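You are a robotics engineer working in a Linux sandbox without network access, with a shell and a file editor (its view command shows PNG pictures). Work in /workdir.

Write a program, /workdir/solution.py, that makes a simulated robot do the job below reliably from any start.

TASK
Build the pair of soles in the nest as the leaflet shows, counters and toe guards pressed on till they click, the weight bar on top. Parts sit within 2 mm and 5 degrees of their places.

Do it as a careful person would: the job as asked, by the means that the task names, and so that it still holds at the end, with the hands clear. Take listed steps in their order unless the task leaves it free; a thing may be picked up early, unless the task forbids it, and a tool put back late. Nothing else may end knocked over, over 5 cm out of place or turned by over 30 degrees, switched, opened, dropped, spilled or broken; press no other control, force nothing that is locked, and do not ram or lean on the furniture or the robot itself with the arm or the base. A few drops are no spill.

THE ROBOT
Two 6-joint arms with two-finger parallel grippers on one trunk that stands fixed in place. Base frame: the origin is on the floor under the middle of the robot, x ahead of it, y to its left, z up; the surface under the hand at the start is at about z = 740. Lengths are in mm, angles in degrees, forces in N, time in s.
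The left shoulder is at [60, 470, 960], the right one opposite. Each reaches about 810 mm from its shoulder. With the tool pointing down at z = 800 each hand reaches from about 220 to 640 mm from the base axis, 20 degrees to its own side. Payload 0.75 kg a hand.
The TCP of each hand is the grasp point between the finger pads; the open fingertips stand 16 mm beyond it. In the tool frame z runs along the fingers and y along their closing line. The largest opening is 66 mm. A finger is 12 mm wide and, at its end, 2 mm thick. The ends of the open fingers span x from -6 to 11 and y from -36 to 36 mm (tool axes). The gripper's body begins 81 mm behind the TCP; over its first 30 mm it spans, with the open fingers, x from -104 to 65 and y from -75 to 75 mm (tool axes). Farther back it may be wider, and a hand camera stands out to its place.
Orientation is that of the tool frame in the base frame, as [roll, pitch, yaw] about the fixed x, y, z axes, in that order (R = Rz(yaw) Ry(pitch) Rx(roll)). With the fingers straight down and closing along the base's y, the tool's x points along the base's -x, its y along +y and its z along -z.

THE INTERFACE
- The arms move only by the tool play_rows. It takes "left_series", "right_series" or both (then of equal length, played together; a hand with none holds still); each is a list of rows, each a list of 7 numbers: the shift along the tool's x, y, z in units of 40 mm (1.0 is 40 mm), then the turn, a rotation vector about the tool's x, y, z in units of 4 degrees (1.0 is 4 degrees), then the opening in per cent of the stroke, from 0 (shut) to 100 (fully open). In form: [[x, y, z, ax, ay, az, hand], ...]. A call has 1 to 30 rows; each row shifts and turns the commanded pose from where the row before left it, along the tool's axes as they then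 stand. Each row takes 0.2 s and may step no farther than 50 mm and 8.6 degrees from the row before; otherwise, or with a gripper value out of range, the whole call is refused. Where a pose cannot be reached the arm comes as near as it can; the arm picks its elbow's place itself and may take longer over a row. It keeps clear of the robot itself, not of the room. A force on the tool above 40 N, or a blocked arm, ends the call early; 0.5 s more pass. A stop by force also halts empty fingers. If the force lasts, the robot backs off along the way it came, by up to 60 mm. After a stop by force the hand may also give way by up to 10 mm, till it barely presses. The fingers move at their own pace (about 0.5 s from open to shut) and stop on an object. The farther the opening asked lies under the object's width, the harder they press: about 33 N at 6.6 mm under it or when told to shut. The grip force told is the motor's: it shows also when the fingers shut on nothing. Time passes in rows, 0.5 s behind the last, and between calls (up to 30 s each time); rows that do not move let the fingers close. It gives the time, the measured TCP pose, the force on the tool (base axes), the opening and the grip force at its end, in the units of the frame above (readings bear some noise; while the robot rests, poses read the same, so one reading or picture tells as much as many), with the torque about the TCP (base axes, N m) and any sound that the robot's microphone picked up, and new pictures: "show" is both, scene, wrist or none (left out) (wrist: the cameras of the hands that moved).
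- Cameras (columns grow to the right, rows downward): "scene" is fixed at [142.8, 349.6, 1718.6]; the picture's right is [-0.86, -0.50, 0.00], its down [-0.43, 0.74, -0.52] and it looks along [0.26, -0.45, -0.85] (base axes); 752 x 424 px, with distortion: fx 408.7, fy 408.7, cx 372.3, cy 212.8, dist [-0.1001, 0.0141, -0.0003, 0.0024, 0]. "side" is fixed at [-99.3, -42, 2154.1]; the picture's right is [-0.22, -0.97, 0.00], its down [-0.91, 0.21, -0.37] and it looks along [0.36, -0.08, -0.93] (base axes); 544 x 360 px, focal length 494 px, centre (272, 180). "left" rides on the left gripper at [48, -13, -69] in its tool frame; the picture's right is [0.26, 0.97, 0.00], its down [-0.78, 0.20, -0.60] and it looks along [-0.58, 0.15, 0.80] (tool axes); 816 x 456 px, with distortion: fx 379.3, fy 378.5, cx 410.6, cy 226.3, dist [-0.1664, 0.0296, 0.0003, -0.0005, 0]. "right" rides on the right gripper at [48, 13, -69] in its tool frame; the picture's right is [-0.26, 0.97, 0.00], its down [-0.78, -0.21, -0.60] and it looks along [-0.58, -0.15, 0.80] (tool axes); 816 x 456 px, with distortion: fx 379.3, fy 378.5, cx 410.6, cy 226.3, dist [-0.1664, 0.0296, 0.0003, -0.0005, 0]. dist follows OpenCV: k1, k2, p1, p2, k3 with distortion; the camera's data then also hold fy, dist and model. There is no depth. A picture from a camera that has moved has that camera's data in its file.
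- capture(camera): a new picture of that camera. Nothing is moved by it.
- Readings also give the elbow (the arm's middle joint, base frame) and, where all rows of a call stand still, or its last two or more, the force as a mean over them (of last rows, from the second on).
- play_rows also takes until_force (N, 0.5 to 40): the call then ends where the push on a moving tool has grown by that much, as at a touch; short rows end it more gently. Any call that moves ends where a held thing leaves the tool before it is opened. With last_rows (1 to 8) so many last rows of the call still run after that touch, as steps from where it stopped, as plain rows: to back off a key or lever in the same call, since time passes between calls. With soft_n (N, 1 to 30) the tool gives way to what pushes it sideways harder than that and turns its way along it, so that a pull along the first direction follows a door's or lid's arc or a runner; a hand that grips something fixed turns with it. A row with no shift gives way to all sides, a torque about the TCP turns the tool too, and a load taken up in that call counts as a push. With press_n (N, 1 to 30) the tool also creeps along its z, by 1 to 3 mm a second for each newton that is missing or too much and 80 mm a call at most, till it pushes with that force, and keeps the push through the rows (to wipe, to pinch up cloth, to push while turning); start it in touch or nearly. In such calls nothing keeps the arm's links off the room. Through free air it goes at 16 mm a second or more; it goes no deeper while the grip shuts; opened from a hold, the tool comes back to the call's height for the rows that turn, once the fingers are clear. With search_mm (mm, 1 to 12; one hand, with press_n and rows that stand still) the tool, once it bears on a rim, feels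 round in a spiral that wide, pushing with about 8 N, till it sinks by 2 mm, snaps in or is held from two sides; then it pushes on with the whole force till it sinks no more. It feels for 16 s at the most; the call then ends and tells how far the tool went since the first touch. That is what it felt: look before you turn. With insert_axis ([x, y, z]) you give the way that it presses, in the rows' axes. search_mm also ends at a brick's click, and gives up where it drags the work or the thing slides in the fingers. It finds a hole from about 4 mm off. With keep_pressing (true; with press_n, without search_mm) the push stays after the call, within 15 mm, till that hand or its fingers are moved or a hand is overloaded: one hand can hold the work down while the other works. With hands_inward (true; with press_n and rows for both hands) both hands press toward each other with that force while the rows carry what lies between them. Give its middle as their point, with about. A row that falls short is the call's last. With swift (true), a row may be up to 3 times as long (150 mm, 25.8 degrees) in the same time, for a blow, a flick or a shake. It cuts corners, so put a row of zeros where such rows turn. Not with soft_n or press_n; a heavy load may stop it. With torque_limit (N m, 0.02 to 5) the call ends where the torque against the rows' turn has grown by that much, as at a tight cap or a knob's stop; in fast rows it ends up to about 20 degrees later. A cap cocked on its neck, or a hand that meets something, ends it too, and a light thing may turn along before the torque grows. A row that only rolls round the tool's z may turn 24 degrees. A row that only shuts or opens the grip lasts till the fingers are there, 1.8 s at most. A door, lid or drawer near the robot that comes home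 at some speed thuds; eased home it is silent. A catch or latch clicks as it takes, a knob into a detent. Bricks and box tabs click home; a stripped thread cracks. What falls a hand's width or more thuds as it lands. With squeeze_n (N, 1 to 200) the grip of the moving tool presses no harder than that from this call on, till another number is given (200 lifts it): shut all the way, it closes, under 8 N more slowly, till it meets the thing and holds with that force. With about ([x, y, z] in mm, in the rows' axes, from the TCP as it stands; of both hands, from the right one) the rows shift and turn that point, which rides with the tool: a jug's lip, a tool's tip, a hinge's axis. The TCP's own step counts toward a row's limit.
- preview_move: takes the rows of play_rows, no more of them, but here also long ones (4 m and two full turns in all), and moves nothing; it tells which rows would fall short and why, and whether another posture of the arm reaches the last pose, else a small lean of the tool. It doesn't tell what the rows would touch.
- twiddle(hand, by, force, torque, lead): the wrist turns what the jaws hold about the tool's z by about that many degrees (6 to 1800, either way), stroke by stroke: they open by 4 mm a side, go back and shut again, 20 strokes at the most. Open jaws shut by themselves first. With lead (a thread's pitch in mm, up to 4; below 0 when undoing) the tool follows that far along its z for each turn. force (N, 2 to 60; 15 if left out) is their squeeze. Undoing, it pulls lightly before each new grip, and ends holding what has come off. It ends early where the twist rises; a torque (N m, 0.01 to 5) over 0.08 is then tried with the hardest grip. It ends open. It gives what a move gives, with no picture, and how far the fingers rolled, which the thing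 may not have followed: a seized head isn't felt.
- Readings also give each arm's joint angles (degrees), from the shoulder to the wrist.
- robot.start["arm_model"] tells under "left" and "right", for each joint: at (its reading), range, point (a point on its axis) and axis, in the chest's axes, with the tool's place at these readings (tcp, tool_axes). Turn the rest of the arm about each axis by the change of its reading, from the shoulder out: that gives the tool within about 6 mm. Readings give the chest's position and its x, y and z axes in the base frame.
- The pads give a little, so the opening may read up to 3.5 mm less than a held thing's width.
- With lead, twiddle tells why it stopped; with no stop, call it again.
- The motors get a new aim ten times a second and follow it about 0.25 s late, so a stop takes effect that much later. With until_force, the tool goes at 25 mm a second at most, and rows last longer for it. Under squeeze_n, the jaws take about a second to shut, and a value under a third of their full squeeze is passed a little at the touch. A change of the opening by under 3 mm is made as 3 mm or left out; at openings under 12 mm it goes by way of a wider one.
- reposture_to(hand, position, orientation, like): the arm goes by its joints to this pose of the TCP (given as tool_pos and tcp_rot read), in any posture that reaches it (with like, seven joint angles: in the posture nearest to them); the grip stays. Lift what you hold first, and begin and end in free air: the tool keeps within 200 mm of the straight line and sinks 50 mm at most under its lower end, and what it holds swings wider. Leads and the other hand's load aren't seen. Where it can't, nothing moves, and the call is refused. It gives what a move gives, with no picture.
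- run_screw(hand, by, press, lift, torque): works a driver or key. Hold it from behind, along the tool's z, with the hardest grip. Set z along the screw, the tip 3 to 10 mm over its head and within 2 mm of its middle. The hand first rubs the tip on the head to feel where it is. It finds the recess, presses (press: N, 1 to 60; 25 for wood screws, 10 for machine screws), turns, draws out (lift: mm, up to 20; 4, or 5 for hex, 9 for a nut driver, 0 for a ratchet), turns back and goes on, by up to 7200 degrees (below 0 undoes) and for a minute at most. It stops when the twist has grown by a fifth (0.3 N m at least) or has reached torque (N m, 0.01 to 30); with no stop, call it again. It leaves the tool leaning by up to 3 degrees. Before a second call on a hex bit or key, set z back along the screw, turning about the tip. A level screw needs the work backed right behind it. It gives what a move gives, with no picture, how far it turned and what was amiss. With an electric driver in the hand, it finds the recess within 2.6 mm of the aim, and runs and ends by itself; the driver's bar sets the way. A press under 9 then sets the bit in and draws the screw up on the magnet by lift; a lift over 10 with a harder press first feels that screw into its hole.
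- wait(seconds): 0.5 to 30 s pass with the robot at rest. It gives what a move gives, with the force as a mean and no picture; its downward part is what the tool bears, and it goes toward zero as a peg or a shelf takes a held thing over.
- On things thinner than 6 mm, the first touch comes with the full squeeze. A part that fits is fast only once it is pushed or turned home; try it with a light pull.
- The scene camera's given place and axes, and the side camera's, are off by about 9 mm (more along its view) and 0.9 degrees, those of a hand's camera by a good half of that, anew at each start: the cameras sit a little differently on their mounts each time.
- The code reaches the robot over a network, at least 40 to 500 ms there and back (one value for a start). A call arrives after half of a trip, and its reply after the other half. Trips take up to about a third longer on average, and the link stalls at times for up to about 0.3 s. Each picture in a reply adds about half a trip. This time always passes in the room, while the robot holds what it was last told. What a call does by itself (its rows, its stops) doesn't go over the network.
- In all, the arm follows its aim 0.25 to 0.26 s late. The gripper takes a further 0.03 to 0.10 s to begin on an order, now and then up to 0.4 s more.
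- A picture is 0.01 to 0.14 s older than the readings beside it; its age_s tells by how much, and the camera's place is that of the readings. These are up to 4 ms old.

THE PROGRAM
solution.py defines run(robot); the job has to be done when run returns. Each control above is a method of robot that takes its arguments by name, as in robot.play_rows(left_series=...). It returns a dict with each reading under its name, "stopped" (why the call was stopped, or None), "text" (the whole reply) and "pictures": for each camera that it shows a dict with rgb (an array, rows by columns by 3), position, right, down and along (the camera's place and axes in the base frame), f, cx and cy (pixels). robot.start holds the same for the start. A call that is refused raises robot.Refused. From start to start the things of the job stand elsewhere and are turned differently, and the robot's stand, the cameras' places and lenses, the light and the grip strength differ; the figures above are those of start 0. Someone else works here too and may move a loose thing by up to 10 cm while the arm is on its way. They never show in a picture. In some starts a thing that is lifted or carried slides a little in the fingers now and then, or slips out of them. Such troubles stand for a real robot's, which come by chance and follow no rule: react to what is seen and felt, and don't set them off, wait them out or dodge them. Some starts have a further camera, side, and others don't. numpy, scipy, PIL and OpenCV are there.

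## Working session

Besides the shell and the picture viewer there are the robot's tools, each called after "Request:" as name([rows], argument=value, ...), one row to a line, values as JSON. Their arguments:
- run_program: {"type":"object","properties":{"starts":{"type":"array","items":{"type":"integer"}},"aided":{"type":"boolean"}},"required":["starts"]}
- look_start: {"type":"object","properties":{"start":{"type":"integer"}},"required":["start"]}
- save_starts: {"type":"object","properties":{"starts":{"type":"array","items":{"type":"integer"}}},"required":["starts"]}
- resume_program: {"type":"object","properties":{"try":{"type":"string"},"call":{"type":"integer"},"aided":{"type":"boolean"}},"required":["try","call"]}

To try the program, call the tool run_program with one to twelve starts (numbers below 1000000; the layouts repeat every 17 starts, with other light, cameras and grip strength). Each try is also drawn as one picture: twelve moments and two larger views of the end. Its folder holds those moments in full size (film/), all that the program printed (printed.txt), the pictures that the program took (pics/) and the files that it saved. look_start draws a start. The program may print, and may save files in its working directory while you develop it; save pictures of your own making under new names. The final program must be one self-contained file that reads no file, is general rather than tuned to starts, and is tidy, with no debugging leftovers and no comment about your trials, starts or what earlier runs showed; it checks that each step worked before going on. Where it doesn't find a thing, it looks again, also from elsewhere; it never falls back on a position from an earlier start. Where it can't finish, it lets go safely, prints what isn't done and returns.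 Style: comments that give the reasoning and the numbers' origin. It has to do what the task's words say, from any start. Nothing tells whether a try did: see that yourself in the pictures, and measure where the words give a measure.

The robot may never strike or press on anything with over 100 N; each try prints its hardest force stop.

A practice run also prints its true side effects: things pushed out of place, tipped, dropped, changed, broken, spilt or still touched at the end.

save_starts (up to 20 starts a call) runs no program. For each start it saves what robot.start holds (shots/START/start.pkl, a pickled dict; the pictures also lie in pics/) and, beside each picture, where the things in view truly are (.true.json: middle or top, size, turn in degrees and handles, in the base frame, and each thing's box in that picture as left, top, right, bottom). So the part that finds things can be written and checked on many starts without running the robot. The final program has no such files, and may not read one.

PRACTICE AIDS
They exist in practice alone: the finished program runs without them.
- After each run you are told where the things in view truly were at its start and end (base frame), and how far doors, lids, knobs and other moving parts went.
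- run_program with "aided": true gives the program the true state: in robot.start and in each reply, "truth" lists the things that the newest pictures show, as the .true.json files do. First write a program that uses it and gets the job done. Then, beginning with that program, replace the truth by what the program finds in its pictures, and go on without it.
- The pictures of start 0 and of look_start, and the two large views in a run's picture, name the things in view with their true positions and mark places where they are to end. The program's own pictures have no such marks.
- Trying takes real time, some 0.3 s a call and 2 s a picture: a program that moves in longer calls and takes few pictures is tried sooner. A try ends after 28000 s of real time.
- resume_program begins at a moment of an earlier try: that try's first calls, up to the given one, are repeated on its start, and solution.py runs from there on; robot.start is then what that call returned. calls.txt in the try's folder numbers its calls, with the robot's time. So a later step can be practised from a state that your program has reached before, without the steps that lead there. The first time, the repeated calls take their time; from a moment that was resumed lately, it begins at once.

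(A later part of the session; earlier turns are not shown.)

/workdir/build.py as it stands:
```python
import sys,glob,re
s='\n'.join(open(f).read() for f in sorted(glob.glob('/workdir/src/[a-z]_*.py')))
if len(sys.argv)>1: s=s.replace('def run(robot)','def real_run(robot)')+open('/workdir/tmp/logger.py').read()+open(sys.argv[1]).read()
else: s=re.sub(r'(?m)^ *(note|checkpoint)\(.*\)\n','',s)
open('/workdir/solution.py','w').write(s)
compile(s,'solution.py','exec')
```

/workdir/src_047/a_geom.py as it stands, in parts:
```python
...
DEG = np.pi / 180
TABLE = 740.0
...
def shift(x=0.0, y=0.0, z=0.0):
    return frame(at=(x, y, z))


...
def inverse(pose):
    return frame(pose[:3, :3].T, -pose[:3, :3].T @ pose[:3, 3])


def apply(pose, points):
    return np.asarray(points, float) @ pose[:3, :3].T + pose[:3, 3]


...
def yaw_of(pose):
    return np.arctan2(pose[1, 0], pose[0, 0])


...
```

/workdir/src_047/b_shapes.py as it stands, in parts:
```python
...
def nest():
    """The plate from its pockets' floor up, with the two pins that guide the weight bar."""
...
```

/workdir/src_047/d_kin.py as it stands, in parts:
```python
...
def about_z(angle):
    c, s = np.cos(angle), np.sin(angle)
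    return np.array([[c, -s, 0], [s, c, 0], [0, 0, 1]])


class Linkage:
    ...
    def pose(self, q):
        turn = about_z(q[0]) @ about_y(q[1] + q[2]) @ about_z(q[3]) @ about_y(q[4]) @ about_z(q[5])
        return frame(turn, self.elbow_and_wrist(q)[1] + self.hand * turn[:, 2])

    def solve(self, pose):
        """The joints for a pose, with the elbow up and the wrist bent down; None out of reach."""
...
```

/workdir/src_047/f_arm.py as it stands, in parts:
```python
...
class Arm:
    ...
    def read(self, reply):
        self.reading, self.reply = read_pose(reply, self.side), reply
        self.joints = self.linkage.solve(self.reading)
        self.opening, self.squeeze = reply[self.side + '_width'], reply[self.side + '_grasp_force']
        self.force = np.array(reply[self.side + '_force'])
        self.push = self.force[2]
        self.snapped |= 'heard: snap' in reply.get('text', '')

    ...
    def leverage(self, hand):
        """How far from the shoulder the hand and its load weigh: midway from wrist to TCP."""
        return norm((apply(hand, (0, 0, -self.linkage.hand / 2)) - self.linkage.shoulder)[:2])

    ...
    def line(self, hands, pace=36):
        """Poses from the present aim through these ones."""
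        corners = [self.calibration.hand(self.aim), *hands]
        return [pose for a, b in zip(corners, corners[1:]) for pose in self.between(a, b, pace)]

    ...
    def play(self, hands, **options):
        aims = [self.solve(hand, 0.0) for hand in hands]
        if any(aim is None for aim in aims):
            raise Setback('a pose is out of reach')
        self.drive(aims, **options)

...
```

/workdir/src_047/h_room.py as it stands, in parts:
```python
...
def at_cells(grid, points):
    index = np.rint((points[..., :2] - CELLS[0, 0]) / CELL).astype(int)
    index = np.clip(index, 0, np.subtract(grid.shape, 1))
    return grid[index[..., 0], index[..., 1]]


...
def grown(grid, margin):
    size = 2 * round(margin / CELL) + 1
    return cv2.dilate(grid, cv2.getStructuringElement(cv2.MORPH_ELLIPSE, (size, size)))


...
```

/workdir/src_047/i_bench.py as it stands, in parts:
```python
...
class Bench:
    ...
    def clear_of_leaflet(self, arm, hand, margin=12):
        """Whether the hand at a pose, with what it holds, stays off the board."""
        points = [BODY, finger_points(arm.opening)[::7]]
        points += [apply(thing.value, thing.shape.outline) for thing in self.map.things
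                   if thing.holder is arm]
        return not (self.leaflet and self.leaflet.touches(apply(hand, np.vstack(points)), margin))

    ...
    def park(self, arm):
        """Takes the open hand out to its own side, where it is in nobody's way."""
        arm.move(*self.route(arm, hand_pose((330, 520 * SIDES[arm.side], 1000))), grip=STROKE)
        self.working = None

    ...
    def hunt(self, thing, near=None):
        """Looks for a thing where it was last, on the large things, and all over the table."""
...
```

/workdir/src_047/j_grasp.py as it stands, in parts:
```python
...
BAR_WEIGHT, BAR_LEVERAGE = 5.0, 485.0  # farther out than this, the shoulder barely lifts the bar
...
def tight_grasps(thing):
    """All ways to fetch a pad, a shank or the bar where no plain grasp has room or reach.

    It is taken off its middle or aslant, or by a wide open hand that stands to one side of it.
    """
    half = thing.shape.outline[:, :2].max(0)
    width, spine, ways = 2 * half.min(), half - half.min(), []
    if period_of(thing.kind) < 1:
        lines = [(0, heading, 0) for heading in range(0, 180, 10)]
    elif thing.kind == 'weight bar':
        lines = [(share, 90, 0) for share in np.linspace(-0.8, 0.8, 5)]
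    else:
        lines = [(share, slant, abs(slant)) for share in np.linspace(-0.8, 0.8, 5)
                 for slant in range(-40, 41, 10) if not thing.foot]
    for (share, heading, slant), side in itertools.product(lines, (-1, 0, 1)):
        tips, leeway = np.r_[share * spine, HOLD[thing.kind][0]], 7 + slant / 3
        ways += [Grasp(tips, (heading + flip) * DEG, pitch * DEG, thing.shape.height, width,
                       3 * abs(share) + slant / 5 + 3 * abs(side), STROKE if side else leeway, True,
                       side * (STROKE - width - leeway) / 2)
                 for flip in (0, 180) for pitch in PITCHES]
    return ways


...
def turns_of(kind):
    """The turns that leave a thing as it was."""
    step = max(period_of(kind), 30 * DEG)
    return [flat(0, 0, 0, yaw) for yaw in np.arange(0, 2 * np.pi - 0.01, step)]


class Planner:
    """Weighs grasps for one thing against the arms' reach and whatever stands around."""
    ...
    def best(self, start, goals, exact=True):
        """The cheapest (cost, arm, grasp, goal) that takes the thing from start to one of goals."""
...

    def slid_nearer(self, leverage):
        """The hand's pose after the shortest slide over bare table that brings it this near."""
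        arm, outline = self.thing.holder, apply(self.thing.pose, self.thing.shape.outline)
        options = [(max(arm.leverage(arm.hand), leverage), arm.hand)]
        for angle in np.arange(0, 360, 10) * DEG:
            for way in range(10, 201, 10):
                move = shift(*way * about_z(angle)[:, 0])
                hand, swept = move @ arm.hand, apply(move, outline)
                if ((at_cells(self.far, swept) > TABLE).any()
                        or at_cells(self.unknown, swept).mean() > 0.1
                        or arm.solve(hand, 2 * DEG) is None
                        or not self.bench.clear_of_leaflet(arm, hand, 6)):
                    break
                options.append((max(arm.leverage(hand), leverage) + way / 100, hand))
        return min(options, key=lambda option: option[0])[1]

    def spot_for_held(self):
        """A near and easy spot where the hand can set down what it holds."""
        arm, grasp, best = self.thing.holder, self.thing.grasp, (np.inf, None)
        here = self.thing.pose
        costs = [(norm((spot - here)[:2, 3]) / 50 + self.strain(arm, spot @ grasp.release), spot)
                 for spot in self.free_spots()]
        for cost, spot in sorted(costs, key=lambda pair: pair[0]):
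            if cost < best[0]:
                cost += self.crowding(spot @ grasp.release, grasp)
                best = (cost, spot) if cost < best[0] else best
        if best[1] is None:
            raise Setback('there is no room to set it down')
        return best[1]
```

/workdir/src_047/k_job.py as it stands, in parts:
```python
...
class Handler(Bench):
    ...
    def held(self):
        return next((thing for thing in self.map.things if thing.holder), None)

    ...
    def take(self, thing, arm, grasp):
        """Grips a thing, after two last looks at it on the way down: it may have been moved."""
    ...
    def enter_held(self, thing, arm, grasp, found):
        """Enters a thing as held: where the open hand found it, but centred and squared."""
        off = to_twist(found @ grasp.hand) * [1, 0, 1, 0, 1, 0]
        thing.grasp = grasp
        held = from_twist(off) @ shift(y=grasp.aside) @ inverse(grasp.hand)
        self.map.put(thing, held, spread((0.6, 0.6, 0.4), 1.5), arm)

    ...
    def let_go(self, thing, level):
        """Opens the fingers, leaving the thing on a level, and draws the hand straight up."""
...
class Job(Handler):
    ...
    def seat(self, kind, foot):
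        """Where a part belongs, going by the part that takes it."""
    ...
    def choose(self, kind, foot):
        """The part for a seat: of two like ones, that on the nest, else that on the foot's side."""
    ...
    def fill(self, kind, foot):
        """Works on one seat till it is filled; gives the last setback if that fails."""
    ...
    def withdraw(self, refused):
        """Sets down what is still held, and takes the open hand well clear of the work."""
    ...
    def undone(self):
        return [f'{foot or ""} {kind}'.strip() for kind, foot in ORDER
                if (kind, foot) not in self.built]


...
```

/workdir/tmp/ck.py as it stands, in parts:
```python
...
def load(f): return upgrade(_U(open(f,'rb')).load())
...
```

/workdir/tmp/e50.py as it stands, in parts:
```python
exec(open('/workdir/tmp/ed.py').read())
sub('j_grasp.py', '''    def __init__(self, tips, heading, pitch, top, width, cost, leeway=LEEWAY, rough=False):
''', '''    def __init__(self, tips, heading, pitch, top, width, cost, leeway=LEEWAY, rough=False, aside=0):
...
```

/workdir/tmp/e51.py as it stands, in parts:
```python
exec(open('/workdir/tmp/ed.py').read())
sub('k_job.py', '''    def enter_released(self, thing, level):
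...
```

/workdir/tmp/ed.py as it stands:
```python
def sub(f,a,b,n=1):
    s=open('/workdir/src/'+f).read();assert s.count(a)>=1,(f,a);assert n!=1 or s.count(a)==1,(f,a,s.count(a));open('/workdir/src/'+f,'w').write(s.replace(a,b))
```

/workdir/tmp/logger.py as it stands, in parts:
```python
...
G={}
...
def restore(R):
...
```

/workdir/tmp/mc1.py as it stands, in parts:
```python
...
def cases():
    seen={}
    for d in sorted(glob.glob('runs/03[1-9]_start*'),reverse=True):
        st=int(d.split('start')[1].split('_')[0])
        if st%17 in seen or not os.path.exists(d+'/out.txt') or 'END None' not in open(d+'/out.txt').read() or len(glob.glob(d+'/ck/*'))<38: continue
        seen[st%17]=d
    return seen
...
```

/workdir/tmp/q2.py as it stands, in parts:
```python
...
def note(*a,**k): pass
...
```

View /workdir/tmp/sheet.png

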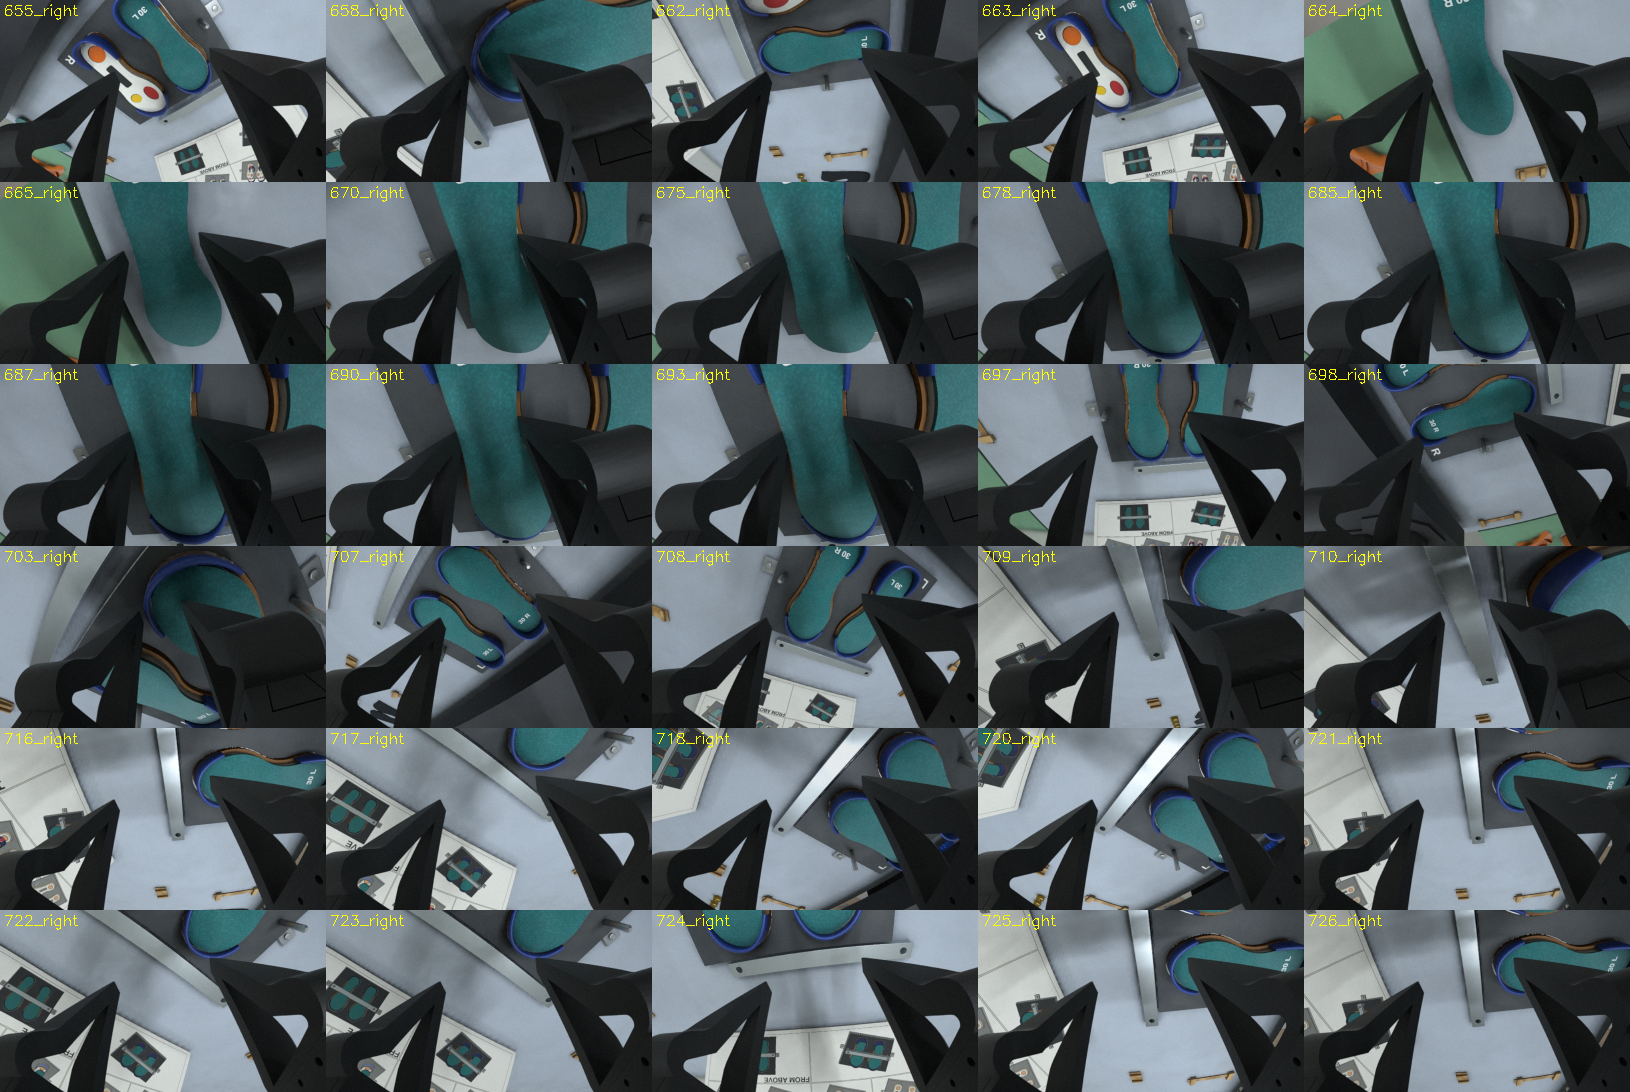

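```bash
cd /workdir && cat > tmp/e52.py <<'EOF'
exec(open('/workdir/tmp/ed.py').read())
s=open('src/j_grasp.py').read()
old=s[s.index('    def slid_nearer(self, leverage):'):s.index('    def spot_for_held(self):')]
sub('j_grasp.py', old, '''    def slid_nearer(self, leverage):
        """The hand's pose after the shortest slide over bare table that brings it this near.

        The bar may slip out as it is lifted, so its middle keeps 18 mm of room for the fingers.
        """
        arm, outline = self.thing.holder, apply(self.thing.pose, self.thing.shape.outline)
        middle, hemmed = abs(self.thing.shape.outline[:, 1]) < 20, grown(self.heights, 18) > TABLE

        def cost(hand, swept):
            return max(arm.leverage(hand), leverage) + 100 * at_cells(hemmed, swept[middle]).any()

        options = [(cost(arm.hand, outline), arm.hand)]
        for angle in np.arange(0, 360, 5) * DEG:
            for way in range(10, 201, 10):
                move = shift(*way * about_z(angle)[:, 0])
                hand, swept = move @ arm.hand, apply(move, outline)
                if ((at_cells(self.far, swept) > TABLE).any()
                        or at_cells(self.unknown, swept).mean() > 0.1
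                        or arm.solve(hand, 2 * DEG) is None
                        or not self.bench.clear_of_leaflet(arm, hand, 6)):
                    break
                options.append((cost(hand, swept) + way / 100, hand))
        return min(options, key=lambda option: option[0])[1]

''')
sub('j_grasp.py','lines = [(share, 90, 0) for share in np.linspace(-0.8, 0.8, 5)]','lines = [(share, 90, 0) for share in np.linspace(-1, 1, 9)]')
sub('j_grasp.py','for share in np.linspace(-0.8, 0.8, 5)\n','for share in np.linspace(-1, 1, 5)\n')
EOF
python build.py tmp/x3.py; cat > tmp/q3.py <<'EOF'
exec(open('/workdir/tmp/mc1.py').read().split("if __name__")[0])
import time
def hold(J,bar,arm,g):
    arm.joints=arm.aim=arm.solve(bar.pose@g.hand,0.0);arm.opening=22;J.enter_held(bar,arm,g,inverse(arm.hand)@bar.pose)
if __name__=='__main__':
  for lay,d in sorted(cases().items()):
    for f in sorted(glob.glob(d+'/ck/*.pkl'))[::-1]:
        J=load(f)
        if ('weight bar',None) in J.built or J.held() or any(t.kind=='weight bar' and t.tried for t in J.parts): continue
        break
    bar=J.choose('weight bar',None);P=Planner(J,bar)
    c,arm,g,k=P.best(bar.pose,[J.seat('weight bar',None)@t for t in turns_of('weight bar')])
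    p=bar.pose;hold(J,bar,arm,g);t0=time.time();h=Planner(J,bar).slid_nearer(BAR_LEVERAGE)
    print(lay,len(J.built),p[:2,3].round(),(p-J.nest.pose)[:2,3].round(),arm.side,(h-arm.hand)[:2,3].round(),round(arm.leverage(arm.hand)),round(arm.leverage(h)),round(time.time()-t0,1))
EOF
python tmp/q3.py > tmp/q3_old.txt; python tmp/e52.py; python build.py tmp/x3.py; python tmp/q3.py > tmp/q3_new.txt; paste tmp/q3_old.txt <(cut -d']' -f3- tmp/q3_new.txt)
```

```text
0 18 [ 522. -205.] [150.   0.] right [-12. -69.] 524 484 0.1	 right [   0. -100.] 524 485 0.3
1 18 [463. -83.] [142.  21.] right [  0. -90.] 537 482 0.1	 right [   9. -100.] 537 485 0.2
2 18 [ 511. -158.] [144. -54.] right [   0. -120.] 538 483 0.1	 right [ -10. -120.] 538 473 0.2
3 18 [ 469. -107.] [150.  -0.] right [-12. -69.] 536 484 0.2	 right [  0. -90.] 536 483 0.3
4 18 [468.  -4.] [150.   0.] right [  -0. -160.] 582 481 0.1	 right [  -0. -160.] 582 481 0.2
5 18 [ 474. -106.] [150.   0.] right [   0. -100.] 540 482 0.1	 right [   0. -100.] 540 482 0.3
6 18 [477.  -3.] [150.   2.] right [  -0. -160.] 582 484 0.1	 right [  -0. -160.] 582 484 0.2
7 18 [523. -56.] [150.  -0.] right [   0. -200.] 589 491 0.1	 right [ -15. -169.] 589 488 0.2
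8 18 [473. -37.] [156.  18.] right [   0. -150.] 576 485 0.1	 right [   0. -150.] 576 485 0.2
9 18 [ 466. -177.] [147. -21.] right [-9. -5.] 490 480 0.2	 right [ -1. -10.] 490 483 0.3
10 18 [ 465. -138.] [148.  15.] right [ -7. -39.] 513 484 0.1	 right [  0. -50.] 513 484 0.3
11 18 [475. -54.] [150.   1.] right [   0. -130.] 563 485 0.1	 right [   0. -130.] 563 485 0.2
12 18 [518.  48.] [150.   0.] left [ 35. 197.] 590 523 0.1	 left [ 35. 197.] 590 523 0.2
13 18 [469.  -3.] [150.   0.] right [-12. -69.] 584 528 0.1	 right [  68. -188.] 584 530 0.2
14 18 [ 460. -166.] [144.  40.] right [-6. -8.] 492 482 0.1	 right [  3. -20.] 492 484 0.3
15 18 [ 468. -103.] [150.  -0.] right [-14. -79.] 537 478 0.1	 right [  0. -90.] 537 484 0.3
16 18 [519.  46.] [150.   0.] left [  0. 200.] 592 490 0.1	 left [-15. 169.] 592 488 0.2
```

```bash
cd /workdir && cat > tmp/x15.py <<'EOF'
def main(robot):
    job=G['job']=restore(robot)
    bar=job.choose('weight bar',None)
    P=Planner(job,bar,[g for g in tight_grasps(bar) if not g.aside and abs(g.hand[1,3])>108])
    c,arm,g,_=P.best(bar.pose,[bar.pose],exact=False)
    note('push in',c,arm.side,g.hand[:3,3])
    job.take(bar,arm,g)
    h=arm.hand
    arm.play(arm.line([shift(y=38,z=1)@h,shift(x=-24,y=38,z=1)@h],10))
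    job.let_go(bar,TABLE);job.park(arm)
    job.hunt(bar,bar.pose[:3,3]);note('bar at',bar.pose[:3,3],yaw_of(bar.pose)/DEG,(bar.pose-job.nest.pose)[:2,3])
    trouble=job.fill('weight bar',None)
    job.withdraw(robot.Refused);note('END',trouble,job.undone())
    print('END',trouble,job.undone(),'sim %.0f'%robot.t,file=sys.__stdout__)
EOF
python build.py tmp/x15.py
```

```text
(no output)
```

Request:
resume_program(try="039_start50", call=574)

```text
start 50: the program ran to its end; ended at 1380 s after 63 calls; force stops 0; side effects: none; picture: runs/048_start50/film.png
truly, at the start (base frame, mm): left outsole middle [374.0, 259.0, 745.0], turned -85.0 degrees; left midsole middle [338.0, 358.0, 747.0], turned -89.0 degrees; heel cushion middle [585.0, 540.0, 744.0], turned 62.0 degrees; ball pad middle [528.0, 263.0, 744.0], turned 144.0 degrees; side pad middle [573.0, 313.0, 744.0], turned 68.0 degrees; shank middle [462.0, 187.0, 742.0], turned -90.0 degrees; left insole middle [394.0, 448.0, 752.0], turned -89.0 degrees; right outsole middle [363.0, -157.0, 745.0], turned -83.0 degrees; right midsole middle [385.0, -278.0, 747.0], turned -85.0 degrees; heel cushion middle [553.0, -392.0, 744.0], turned 158.0 degrees; ball pad middle [619.0, -265.0, 744.0], turned 63.0 degrees; side pad middle [648.0, -323.0, 744.0], turned -171.0 degrees; shank middle [651.0, -253.0, 742.0], turned -17.0 degrees; right insole middle [324.0, -375.0, 752.0], turned -91.0 degrees; weight bar middle [520.0, 45.0, 746.0], turned -90.0 degrees; left heel counter middle [660.0, 304.0, 757.0], turned -141.0 degrees
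truly, at the end (base frame, mm): left outsole middle [370.0, 95.0, 753.0], turned -91.0 degrees; left midsole middle [370.0, 96.0, 759.0], turned -91.0 degrees; left insole middle [370.0, 96.0, 768.0], turned -90.0 degrees; right outsole middle [370.0, -5.0, 753.0], turned -90.0 degrees; right midsole middle [370.0, -5.0, 759.0], turned -89.0 degrees; right insole middle [369.0, -6.0, 768.0], turned -90.0 degrees; weight bar middle [370.0, 45.0, 776.0], turned -90.0 degrees; left heel counter middle [301.0, 96.0, 775.0], turned -90.0 degrees; left toe guard middle [451.0, 95.0, 769.0], turned -91.0 degrees; right heel counter middle [300.0, -5.0, 775.0], turned -89.0 degrees; right toe guard middle [451.0, -5.0, 769.0], turned -89.0 degrees; insole rest middle [392.0, 445.0, 745.0], turned -89.0 degrees; insole rest middle [323.0, -373.0, 745.0], turned -92.0 degrees; junior upper middle [352.0, 680.0, 742.0], its own corners [[435.0, 571.0, 742.0], [435.0, 789.0, 742.0], [254.0, 728.0, 742.0], [254.0, 632.0, 742.0]], 100% lying open; lining middle [425.0, -689.0, 761.0], its own corners [[377.0, -644.0, 741.0], [372.0, -820.0, 741.0], [402.0, -656.0, 786.0], [491.0, -545.0, 741.0]], 25% lying open; thumb nut middle [520.0, 590.0, 747.0], turned 90.0 degrees
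END None [] sim 1380
```

```bash
cd /workdir && grep -v -E 'servo|held' runs/048_start50/out.txt | cut -c1-190
```

```text
restoring ['/workdir/runs/039_start50/ck/0574_1237.0.pkl'] /workdir/runs/048_start50
 574  1237 push in 8.88 left [  0.   115.23  20.94]
 576  1247  view (102, 113) [ 0.04  0.03  0.01 -0.   -0.   -0.  ] [518.86  45.66 739.52]
 577  1249  view (72, 78) [ 0.25  0.24  0.03  0.    0.   -0.06] [519.11  45.91 739.55]
 580  1254  grip 21.8 22.0 33.2 [-1.29 -1.25 -0.15] 0.2
 587  1275   hunt weight bar 3 [497.65  84.56 739.4 ] 0
 587  1275 bar at [497.65  84.56 739.4 ] 1.55 [128.49  39.41]
 587  1275 weight bar None [497.65  84.56 739.4 ] cost inf None None
 587  1275  fetch weight bar [497.65  84.56 739.4 ] left 5.38 0.0 [  0.   119.93  19.23] 90.0 20.0
 589  1286  view (52, 52) [-0.14 -0.21 -0.02 -0.03 -0.06  0.05] [497.52  84.35 739.38]
 590  1288  view (36, 54) [ 0.11  0.27  0.03  0.05 -0.13  0.08] [497.63  84.63 739.41]
 593  1293  grip 21.8 22.0 33.0 [0.1  0.02 0.32] -0.3
 596  1298 weight bar None [512.72  90.37 740.  ] cost 7.48 left -35.0
 598  1306  view (76, 82) [ 1.3   1.21  0.02 -0.01  0.   -0.06] [513.99  91.59 740.02]
 599  1308  view (29, 33) [-0.13  0.01  0.02  0.01 -0.    0.01] [513.86  91.6  740.05]
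 601  1312  grip 21.8 22.0 32.8 [-0.13  0.37  1.07] -0.2
 601  1312   slide [  0. 150.   2.] 552.9 482.88
 609  1330    dip 3.68 -2.3
 610  1331    dip 2.29 -1.2
 611  1332    dip 2.22 3.4
 622  1349    dip 1.81 -2.7
 623  1350    dip 1.8 -3.7
 624  1351    dip 1.4 -1.8
 625  1353    dip 0.82 -0.5
 626  1354    dip 1.04 -0.5
 630  1360    dip 1.4 -1.4
 631  1362    dip 0.52 -1.9
 632  1364   down [0.89 1.  ] -4.6 [ 0.26  0.84 -0.27  0.57  0.14  0.01]
 632  1364   let go [0.89 1.  ] [ 0.26  0.84 -0.27  0.57  0.14  0.01]
 636  1375   after (223, 232) [0.4  0.36] [-0.05  0.13 -0.45 -0.31 -0.71  0.15] [369.14  45.01 769.61]
 636  1375 RESULT weight bar None True
 637  1380 END None []
cpu 7.955655306000001 sim 1379.7
```

```bash
cd /workdir && for d in runs/*_start13* runs/*_start30* runs/*_start47* ; do [ -f $d/out.txt ] && { echo == $d; grep -E 'drift|nudge|plan |FINAL|END' $d/out.txt | cut -c1-170; }; done; awk '$2>1150' runs/047_start81/calls.txt | awk '{printf "%s:%s:%s ", $1,$2,substr($4,1,1)}'; python - <<'EOF'
import cv2,glob,os,numpy as np
fs=sorted(glob.glob('runs/047_start81/pics/*.png'),key=lambda f:int(os.path.basename(f).split('_')[0]))
sel=fs[-40:]
ims=[]
for f in sel:
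    im=cv2.resize(cv2.imread(f),(306,171));cv2.putText(im,os.path.basename(f)[:-4],(3,15),0,.5,(0,255,255),1);ims.append(im)
cv2.imwrite('tmp/sheet.png',np.vstack([np.hstack(ims[i:i+5]) for i in range(0,40,5)]))
EOF
```

```text
== runs/019_start13
== runs/031_start30
 510  1122 END None ['left insole']
439:1150.1:p 440:1152.4:p 441:1155.3:p 442:1157.6:p 443:1159.9:p 444:1162.2:p 445:1162.6:c 446:1164.8:p 447:1167.1:p 448:1168.8:p 449:1169.2:c 450:1171.2:p 451:1172.8:p 452:1173.2:c 453:1176.1:p 454:1176.5:c 455:1178.4:p 456:1179.9:p 457:1181.5:p 458:1182.9:p 459:1184.5:p 460:1188.1:p 461:1193.5:p 462:1198.7:p 463:1204.0:p 464:1206.4:p 465:1208.8:p 466:1211.1:p 467:1211.6:c 468:1213.8:p 469:1215.1:p 470:1216.7:p 471:1219.9:p 472:1225.3:p 473:1231.1:p 474:1233.8:p 475:1235.8:p 476:1238.2:p 477:1239.9:p 478:1241.8:p 479:1243.6:p 480:1245.1:p 481:1249.7:p 482:1252.4:p 483:1254.7:p 484:1257.0:p 485:1258.8:p 486:1259.3:c 487:1261.4:p 488:1263.1:p 489:1265.5:p 490:1267.8:p 491:1268.2:c 492:1270.1:p 493:1271.9:p 494:1273.4:p 495:1274.7:p 496:1276.2:p 497:1279.4:p 498:1284.8:p 499:1290.4:p 500:1296.1:p 501:1298.4:p 502:1298.8:c 503:1300.6:p 504:1301.7:p 505:1303.2:p 506:1308.2:p 507:1312.9:p 508:1318.1:p 509:1323.3:p 510:1329.1:p 511:1331.4:p 512:1333.2:p 513:1334.9:p 514:1336.6:p 515:1339.0:p 516:1340.6:p 517:1341.0:c 518:1342.7:p 519:1344.0:p 520:1345.5:p 521:1350.5:p 522:1355.1:p 523:1360.3:p 524:1366.5:p 525:1369.2:p 526:1371.9:p 527:1374.0:p 528:1375.4:p 529:1382.5:p 530:1383.9:p 531:1387.4:p 532:1390.2:p 533:1391.9:p 534:1392.3:c 535:1395.1:p 536:1395.5:c 537:1397.7:p 538:1398.2:c 539:1400.1:p 540:1401.7:p 541:1404.2:p 542:1406.3:p 543:1407.8:p 544:1411.3:p 545:1416.4:p 546:1421.4:p 
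```

View /workdir/tmp/sheet.png

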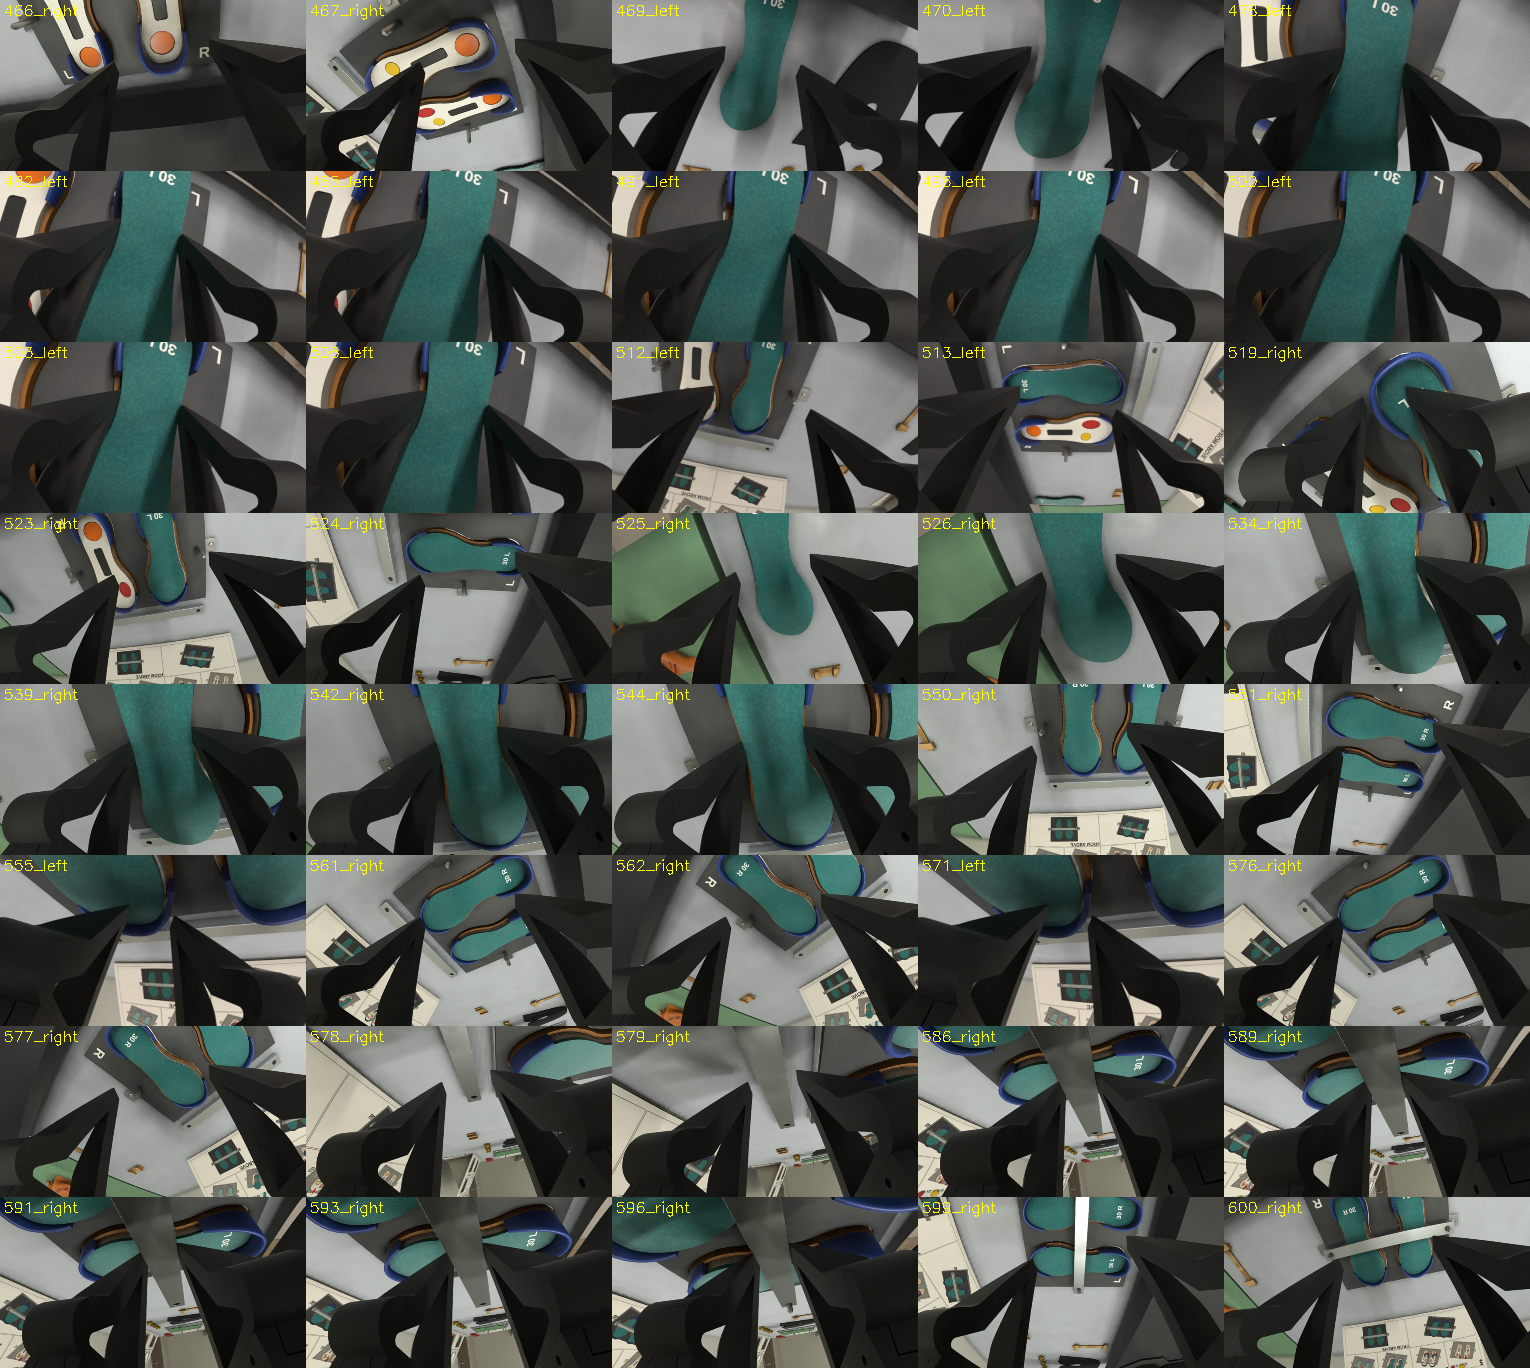

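```bash
cd /workdir && cat src/e_map.py; sed -n 1,96p src/d_kin.py | grep -n -E "def |class " ; grep -n -E "def |class " src/c_picture.py; grep -n "class Picture" -A32 src/c_picture.py; grep -n "def nominal_mount" -A10 src/c_picture.py
```

```text
# ---------------------------------------------------------------- the map

class Thing:
    """A thing and its estimated pose: value is in the room, or in the hand while it is held."""

    def __init__(self, name, roll=0):
        self.name = name
        self.lie(roll)
        self.kind = name.removeprefix('left ').removeprefix('right ')
        self.foot = name.split()[0] if name != self.kind else None
        self.value = self.prior = np.eye(4)
        self.holder = self.grasp = None  # the arm that holds it, and how
        self.tried = []  # the (arm, grasp) pairs used on it so far
        self.clicked = self.tamped = False  # since it was last taken

    def lie(self, roll):
        """Gives it the shape that it has when upright, at roll 0, or when fallen."""
        self.roll, self.shape = roll, FALLEN[self.name, roll] if roll else SHAPES[self.name]

    @property
    def freedom(self):
        """Scales its pose's deviations: a round thing's yaw can't be seen, and is held still."""
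        return np.r_[np.ones(5), 1 if period_of(self.kind) > 1 else 0.01]

    @property
    def pose(self):
        return self.holder.hand @ self.value if self.holder else self.value

    def offset(self):
        return to_twist(inverse(self.prior) @ self.value)

    def correct(self, step):
        self.value = self.value @ from_twist(step)


class Map:
    """Both arms' calibrations and all things' poses, estimated together from picture edges.

    It is a Kalman filter whose update is iterated: fit() moves the values to suit some pictures
    and the priors, commit() makes the result the new priors.
    """

    WOBBLE = spread(0.3, 0.08)  # what the calibration leaves unexplained in a single picture

    def __init__(self, calibrations):
        self.calibrations, self.things, self.slots = calibrations, [], {}
        self.covariance = self.posterior = np.zeros((0, 0))
        for calibration in calibrations.values():
            self.reset(calibration, Calibration.SPREAD)

    def reset(self, node, deviation):
        """Forgets what is known of a node but its value, which is now known to this deviation."""
        if node not in self.slots:
            self.slots[node] = len(self.covariance) + np.arange(len(deviation))
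            self.covariance = np.pad(self.covariance, (0, len(deviation)))
        slot = self.slots[node]
        self.covariance[slot] = self.covariance[:, slot] = 0
        self.covariance[slot, slot] = deviation ** 2
        node.prior = node.value

    def loosen(self, thing, deviation):
        self.covariance[self.slots[thing], self.slots[thing]] += (deviation * thing.freedom) ** 2

    def loosen_together(self, things, deviation):
        """Allows for things having moved as one, by a twist in the axes of the first."""
        slopes = np.zeros((len(self.covariance), 6))
        for thing in things:
            slopes[self.slots[thing]] = (adjoint(inverse(thing.pose) @ things[0].pose)
                                         * thing.freedom[:, None] * deviation)
        self.covariance += slopes @ slopes.T

    def put(self, thing, value, deviation, holder=None):
        if thing not in self.things:
            self.things.append(thing)
        thing.value, thing.holder = value, holder
        thing.lie(thing.roll)
        self.reset(thing, deviation * thing.freedom)

    def forget(self, thing):
        thing.value, thing.holder = thing.pose, None
        thing.lie(0)
        if thing in self.things:
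            self.things.remove(thing)
        self.reset(thing, spread(1, 1))

    def hand(self, picture):
        return self.calibrations[picture.side].hand(picture.joints) @ from_twist(picture.wobble)

    def camera(self, picture):
        return self.hand(picture) @ picture.mount

    def cameras(self, pictures):
        return [self.camera(picture) for picture in pictures]

    def seen(self, picture, thing):
        """The thing's pose in the camera's frame."""
        if thing.holder and thing.holder.side == picture.side:
            return inverse(picture.mount) @ thing.value
        return inverse(self.camera(picture)) @ thing.pose

    def match(self, picture, reach, only=None):
        """Pairs things with edges. reach is in pixels, one number or a function of the thing."""
        camera = self.camera(picture)
        scene = [(thing, camera @ self.seen(picture, thing)) for thing in self.things]
        labels = picture.draw(camera, scene)
        for number, (thing, _) in enumerate(scene):
            if (only is None or thing in only) and thing not in picture.ignored:
                pixels = reach(thing) if callable(reach) else reach
                picture.found[thing] = picture.edges(camera, scene, labels, number, pixels)

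    def step(self, pictures):
        """One Gauss-Newton step on all values and on each picture's wobble."""
        size = len(self.covariance)
        matrix = np.zeros((size + 6 * len(pictures),) * 2)
        matrix[:size, :size] = np.linalg.inv(self.covariance)
        offsets = np.concatenate([node.offset() for node in self.slots])
        vector = np.r_[matrix[:size, :size] @ offsets,
                       np.concatenate([p.wobble / self.WOBBLE ** 2 for p in pictures])]
        for k, picture in enumerate(pictures):
            calibration, own = self.calibrations[picture.side], size + 6 * k + np.arange(6)
            matrix[own, own] += self.WOBBLE ** -2
            of_hand = np.c_[calibration.slopes(picture.joints), np.eye(6)]
            for thing, edges in picture.found.items():
                if len(edges.points) < 6 or thing in picture.ignored:
                    continue
                seen, slopes, slot = self.seen(picture, thing), np.eye(6), self.slots[thing]
                if not thing.holder:
                    slopes = np.c_[slopes, -adjoint(inverse(picture.mount @ seen)) @ of_hand]
                    slot = np.r_[slot, self.slots[calibration], own]
                weight, pull = edges.evidence(seen)
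                matrix[np.ix_(slot, slot)] += slopes.T @ weight @ slopes
                vector[slot] += slopes.T @ pull
        posterior = np.linalg.inv(matrix)
        step = -posterior @ vector
        self.posterior = (posterior + posterior.T)[:size, :size] / 2
        for node, slot in self.slots.items():
            node.correct(step[slot])
        for picture, change in zip(pictures, step[size:].reshape(-1, 6)):
            picture.wobble = picture.wobble + change

    def fit(self, pictures, reaches, only=None):
        for reach in reaches:
            for picture in pictures:
                self.match(picture, reach, only)
            self.step(pictures)
            self.step(pictures)

    def commit(self):
        self.covariance = self.posterior.copy()
        for node in self.slots:
            node.prior = node.value

    def settle(self, thing, level):
        """Takes it as known that a thing lies flat on a level, which corrects the rest as well."""
        slot, pose = self.slots[thing][2:5], thing.pose
        off = to_twist(inverse(flat(*pose[:2, 3], level, yaw_of(pose))) @ pose)[2:5]
        gain = self.covariance[:, slot] @ np.linalg.inv(
            self.covariance[np.ix_(slot, slot)] + np.diag(spread(0.15, 0.05)[2:5] ** 2))
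        for node, own in self.slots.items():
            node.correct(-gain[own] @ off)
        self.posterior = self.covariance - gain @ self.covariance[slot]
        self.commit()

    def revert(self, pictures):
        for picture in pictures:
            picture.wobble = np.zeros(6)
        for node in self.slots:
            node.value = node.prior

    def support(self, pictures, thing):
        """How many of the thing's edge points the pictures confirm, and how many they should."""
        pairs = [(p.found[thing], self.seen(p, thing)) for p in pictures if thing in p.found]
        return sum(e.hits(seen) for e, seen in pairs), sum(e.expected for e, _ in pairs)

4:def read_pose(reply, side):
10:def about_y(angle):
15:def about_z(angle):
20:class Linkage:
23:    def __init__(self, start, side):
37:    def elbow_and_wrist(self, q):
42:    def pose(self, q):
46:    def solve(self, pose):
63:class Calibration:
70:    def __init__(self, linkage):
73:    def parts(self, value):
78:    def hand(self, joints, change=0.0):
82:    def joints(self, hand):
87:    def slopes(self, joints):
91:    def offset(self):
94:    def correct(self, step):
15:def nominal_mount(side):
22:def project(points):
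34:def onto_level(camera, pixels, z):
42:def in_view(pixels, margin=4):
46:def at_pixels(image, pixels):
51:def chroma_of(rgb):
56:def likeness(rgb, look):
61:def colour_of(look):
66:def finger_corners(opening, back):
75:def profiles(image, pixels, normals, reach):
83:def best_steps(steps, rgb, weights, gate):
102:def edge_weights(look, behind):
114:def edge_cues(rgb, shape, backgrounds):
133:class Edges:
136:    def __init__(self, points, pixels, normals, expected, reach):
140:    def misses(self, seen):
144:    def hits(self, seen):
151:    def evidence(self, seen):
166:def white_balance(images):
177:def find_mount(side, opening, images):
189:    def outline(seen):
216:class Picture:
219:    def __init__(self, arm, rgb, joints, opening):
232:    def table_grey(self):
236:    def draw(self, camera, scene):
258:    def edges(self, camera, scene, labels, index, reach):
216:class Picture:
217-    """A hand camera's picture with the arm's readings at that moment."""
218-
219-    def __init__(self, arm, rgb, joints, opening):
220-        self.side, self.mount, self.joints, self.opening = arm.side, arm.mount, joints, opening
221-        self.wobble, self.found, self.ignored = np.zeros(6), {}, set()
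222-        self.fingers = np.zeros((ROWS, COLUMNS), 'u1')
223-        for corners in finger_corners(self.opening, np.arange(0, 66, 4)):
224-            pixels = project(apply(inverse(self.mount), corners)).astype('i4')
225-            for k in range(pixels.shape[1] - 1):
226-                cv2.fillConvexPoly(self.fingers, cv2.convexHull(pixels[:, k:k + 2].reshape(-1, 2)),
227-                                   FINGER)
228-        self.fingers = cv2.dilate(self.fingers, np.ones((5, 5)))
229-        self.blind = self.fingers.copy()  # where it is no use searching for parts
230-        self.image = cv2.GaussianBlur((rgb * arm.balance).astype('f4'), (0, 0), 0.7)
231-
232-    def table_grey(self):
233-        pixels = self.image[::8, ::8][self.fingers[::8, ::8] == 0]
234-        return np.percentile(np.r_[pixels[norm(chroma_of(pixels)) < 0.08, 1], 140], 65)
235-
236-    def draw(self, camera, scene):
237-        """Labels of the scene's (thing, pose) pairs: twice their number from 1, plus 1 on tops.
238-
239-        The camera looks down, so painting the slices from low to high hides what is behind.
240-        """
241-        cuts = []
242-        for number, (thing, pose) in enumerate(scene, 1):
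243-            seen = inverse(camera) @ pose
244-            pixels = project(apply(seen, thing.shape.cloud))
245-            if not in_view(pixels, -10).any() or seen[2, 3] < -thing.shape.radius:
246-                continue
247-            pixels, first = np.rint(pixels * 8).astype('i4'), 0
248-            for z, contours, top in thing.shape.slices:
15:def nominal_mount(side):
16-    y = SIDES[side]
17-    axes = np.array([[0.256 * y, -0.7758, -0.5766], [0.9667, 0.2053 * y, 0.1528 * y],
18-                     [0, -0.5966, 0.8025]])
19-    return frame(rotation(cv2.Rodrigues(axes)[0]), (47.8, -12.7 * y, -69.0))
20-
21-
22-def project(points):
23-    """Camera coordinates to pixels. Points far outside the view are held at its border."""
24-    depth = np.maximum(points[..., 2], 5)
25-    x, y = np.clip(points[..., 0] / depth, -2, 2), np.clip(points[..., 1] / depth, -1.3, 1.3)
```

Request:
save_starts(starts=[81])

```text
shots/81: start.pkl, pics/000_scene.true.json, pics/000_right.true.json, pics/000_left.true.json, pics/000_side.true.json
```

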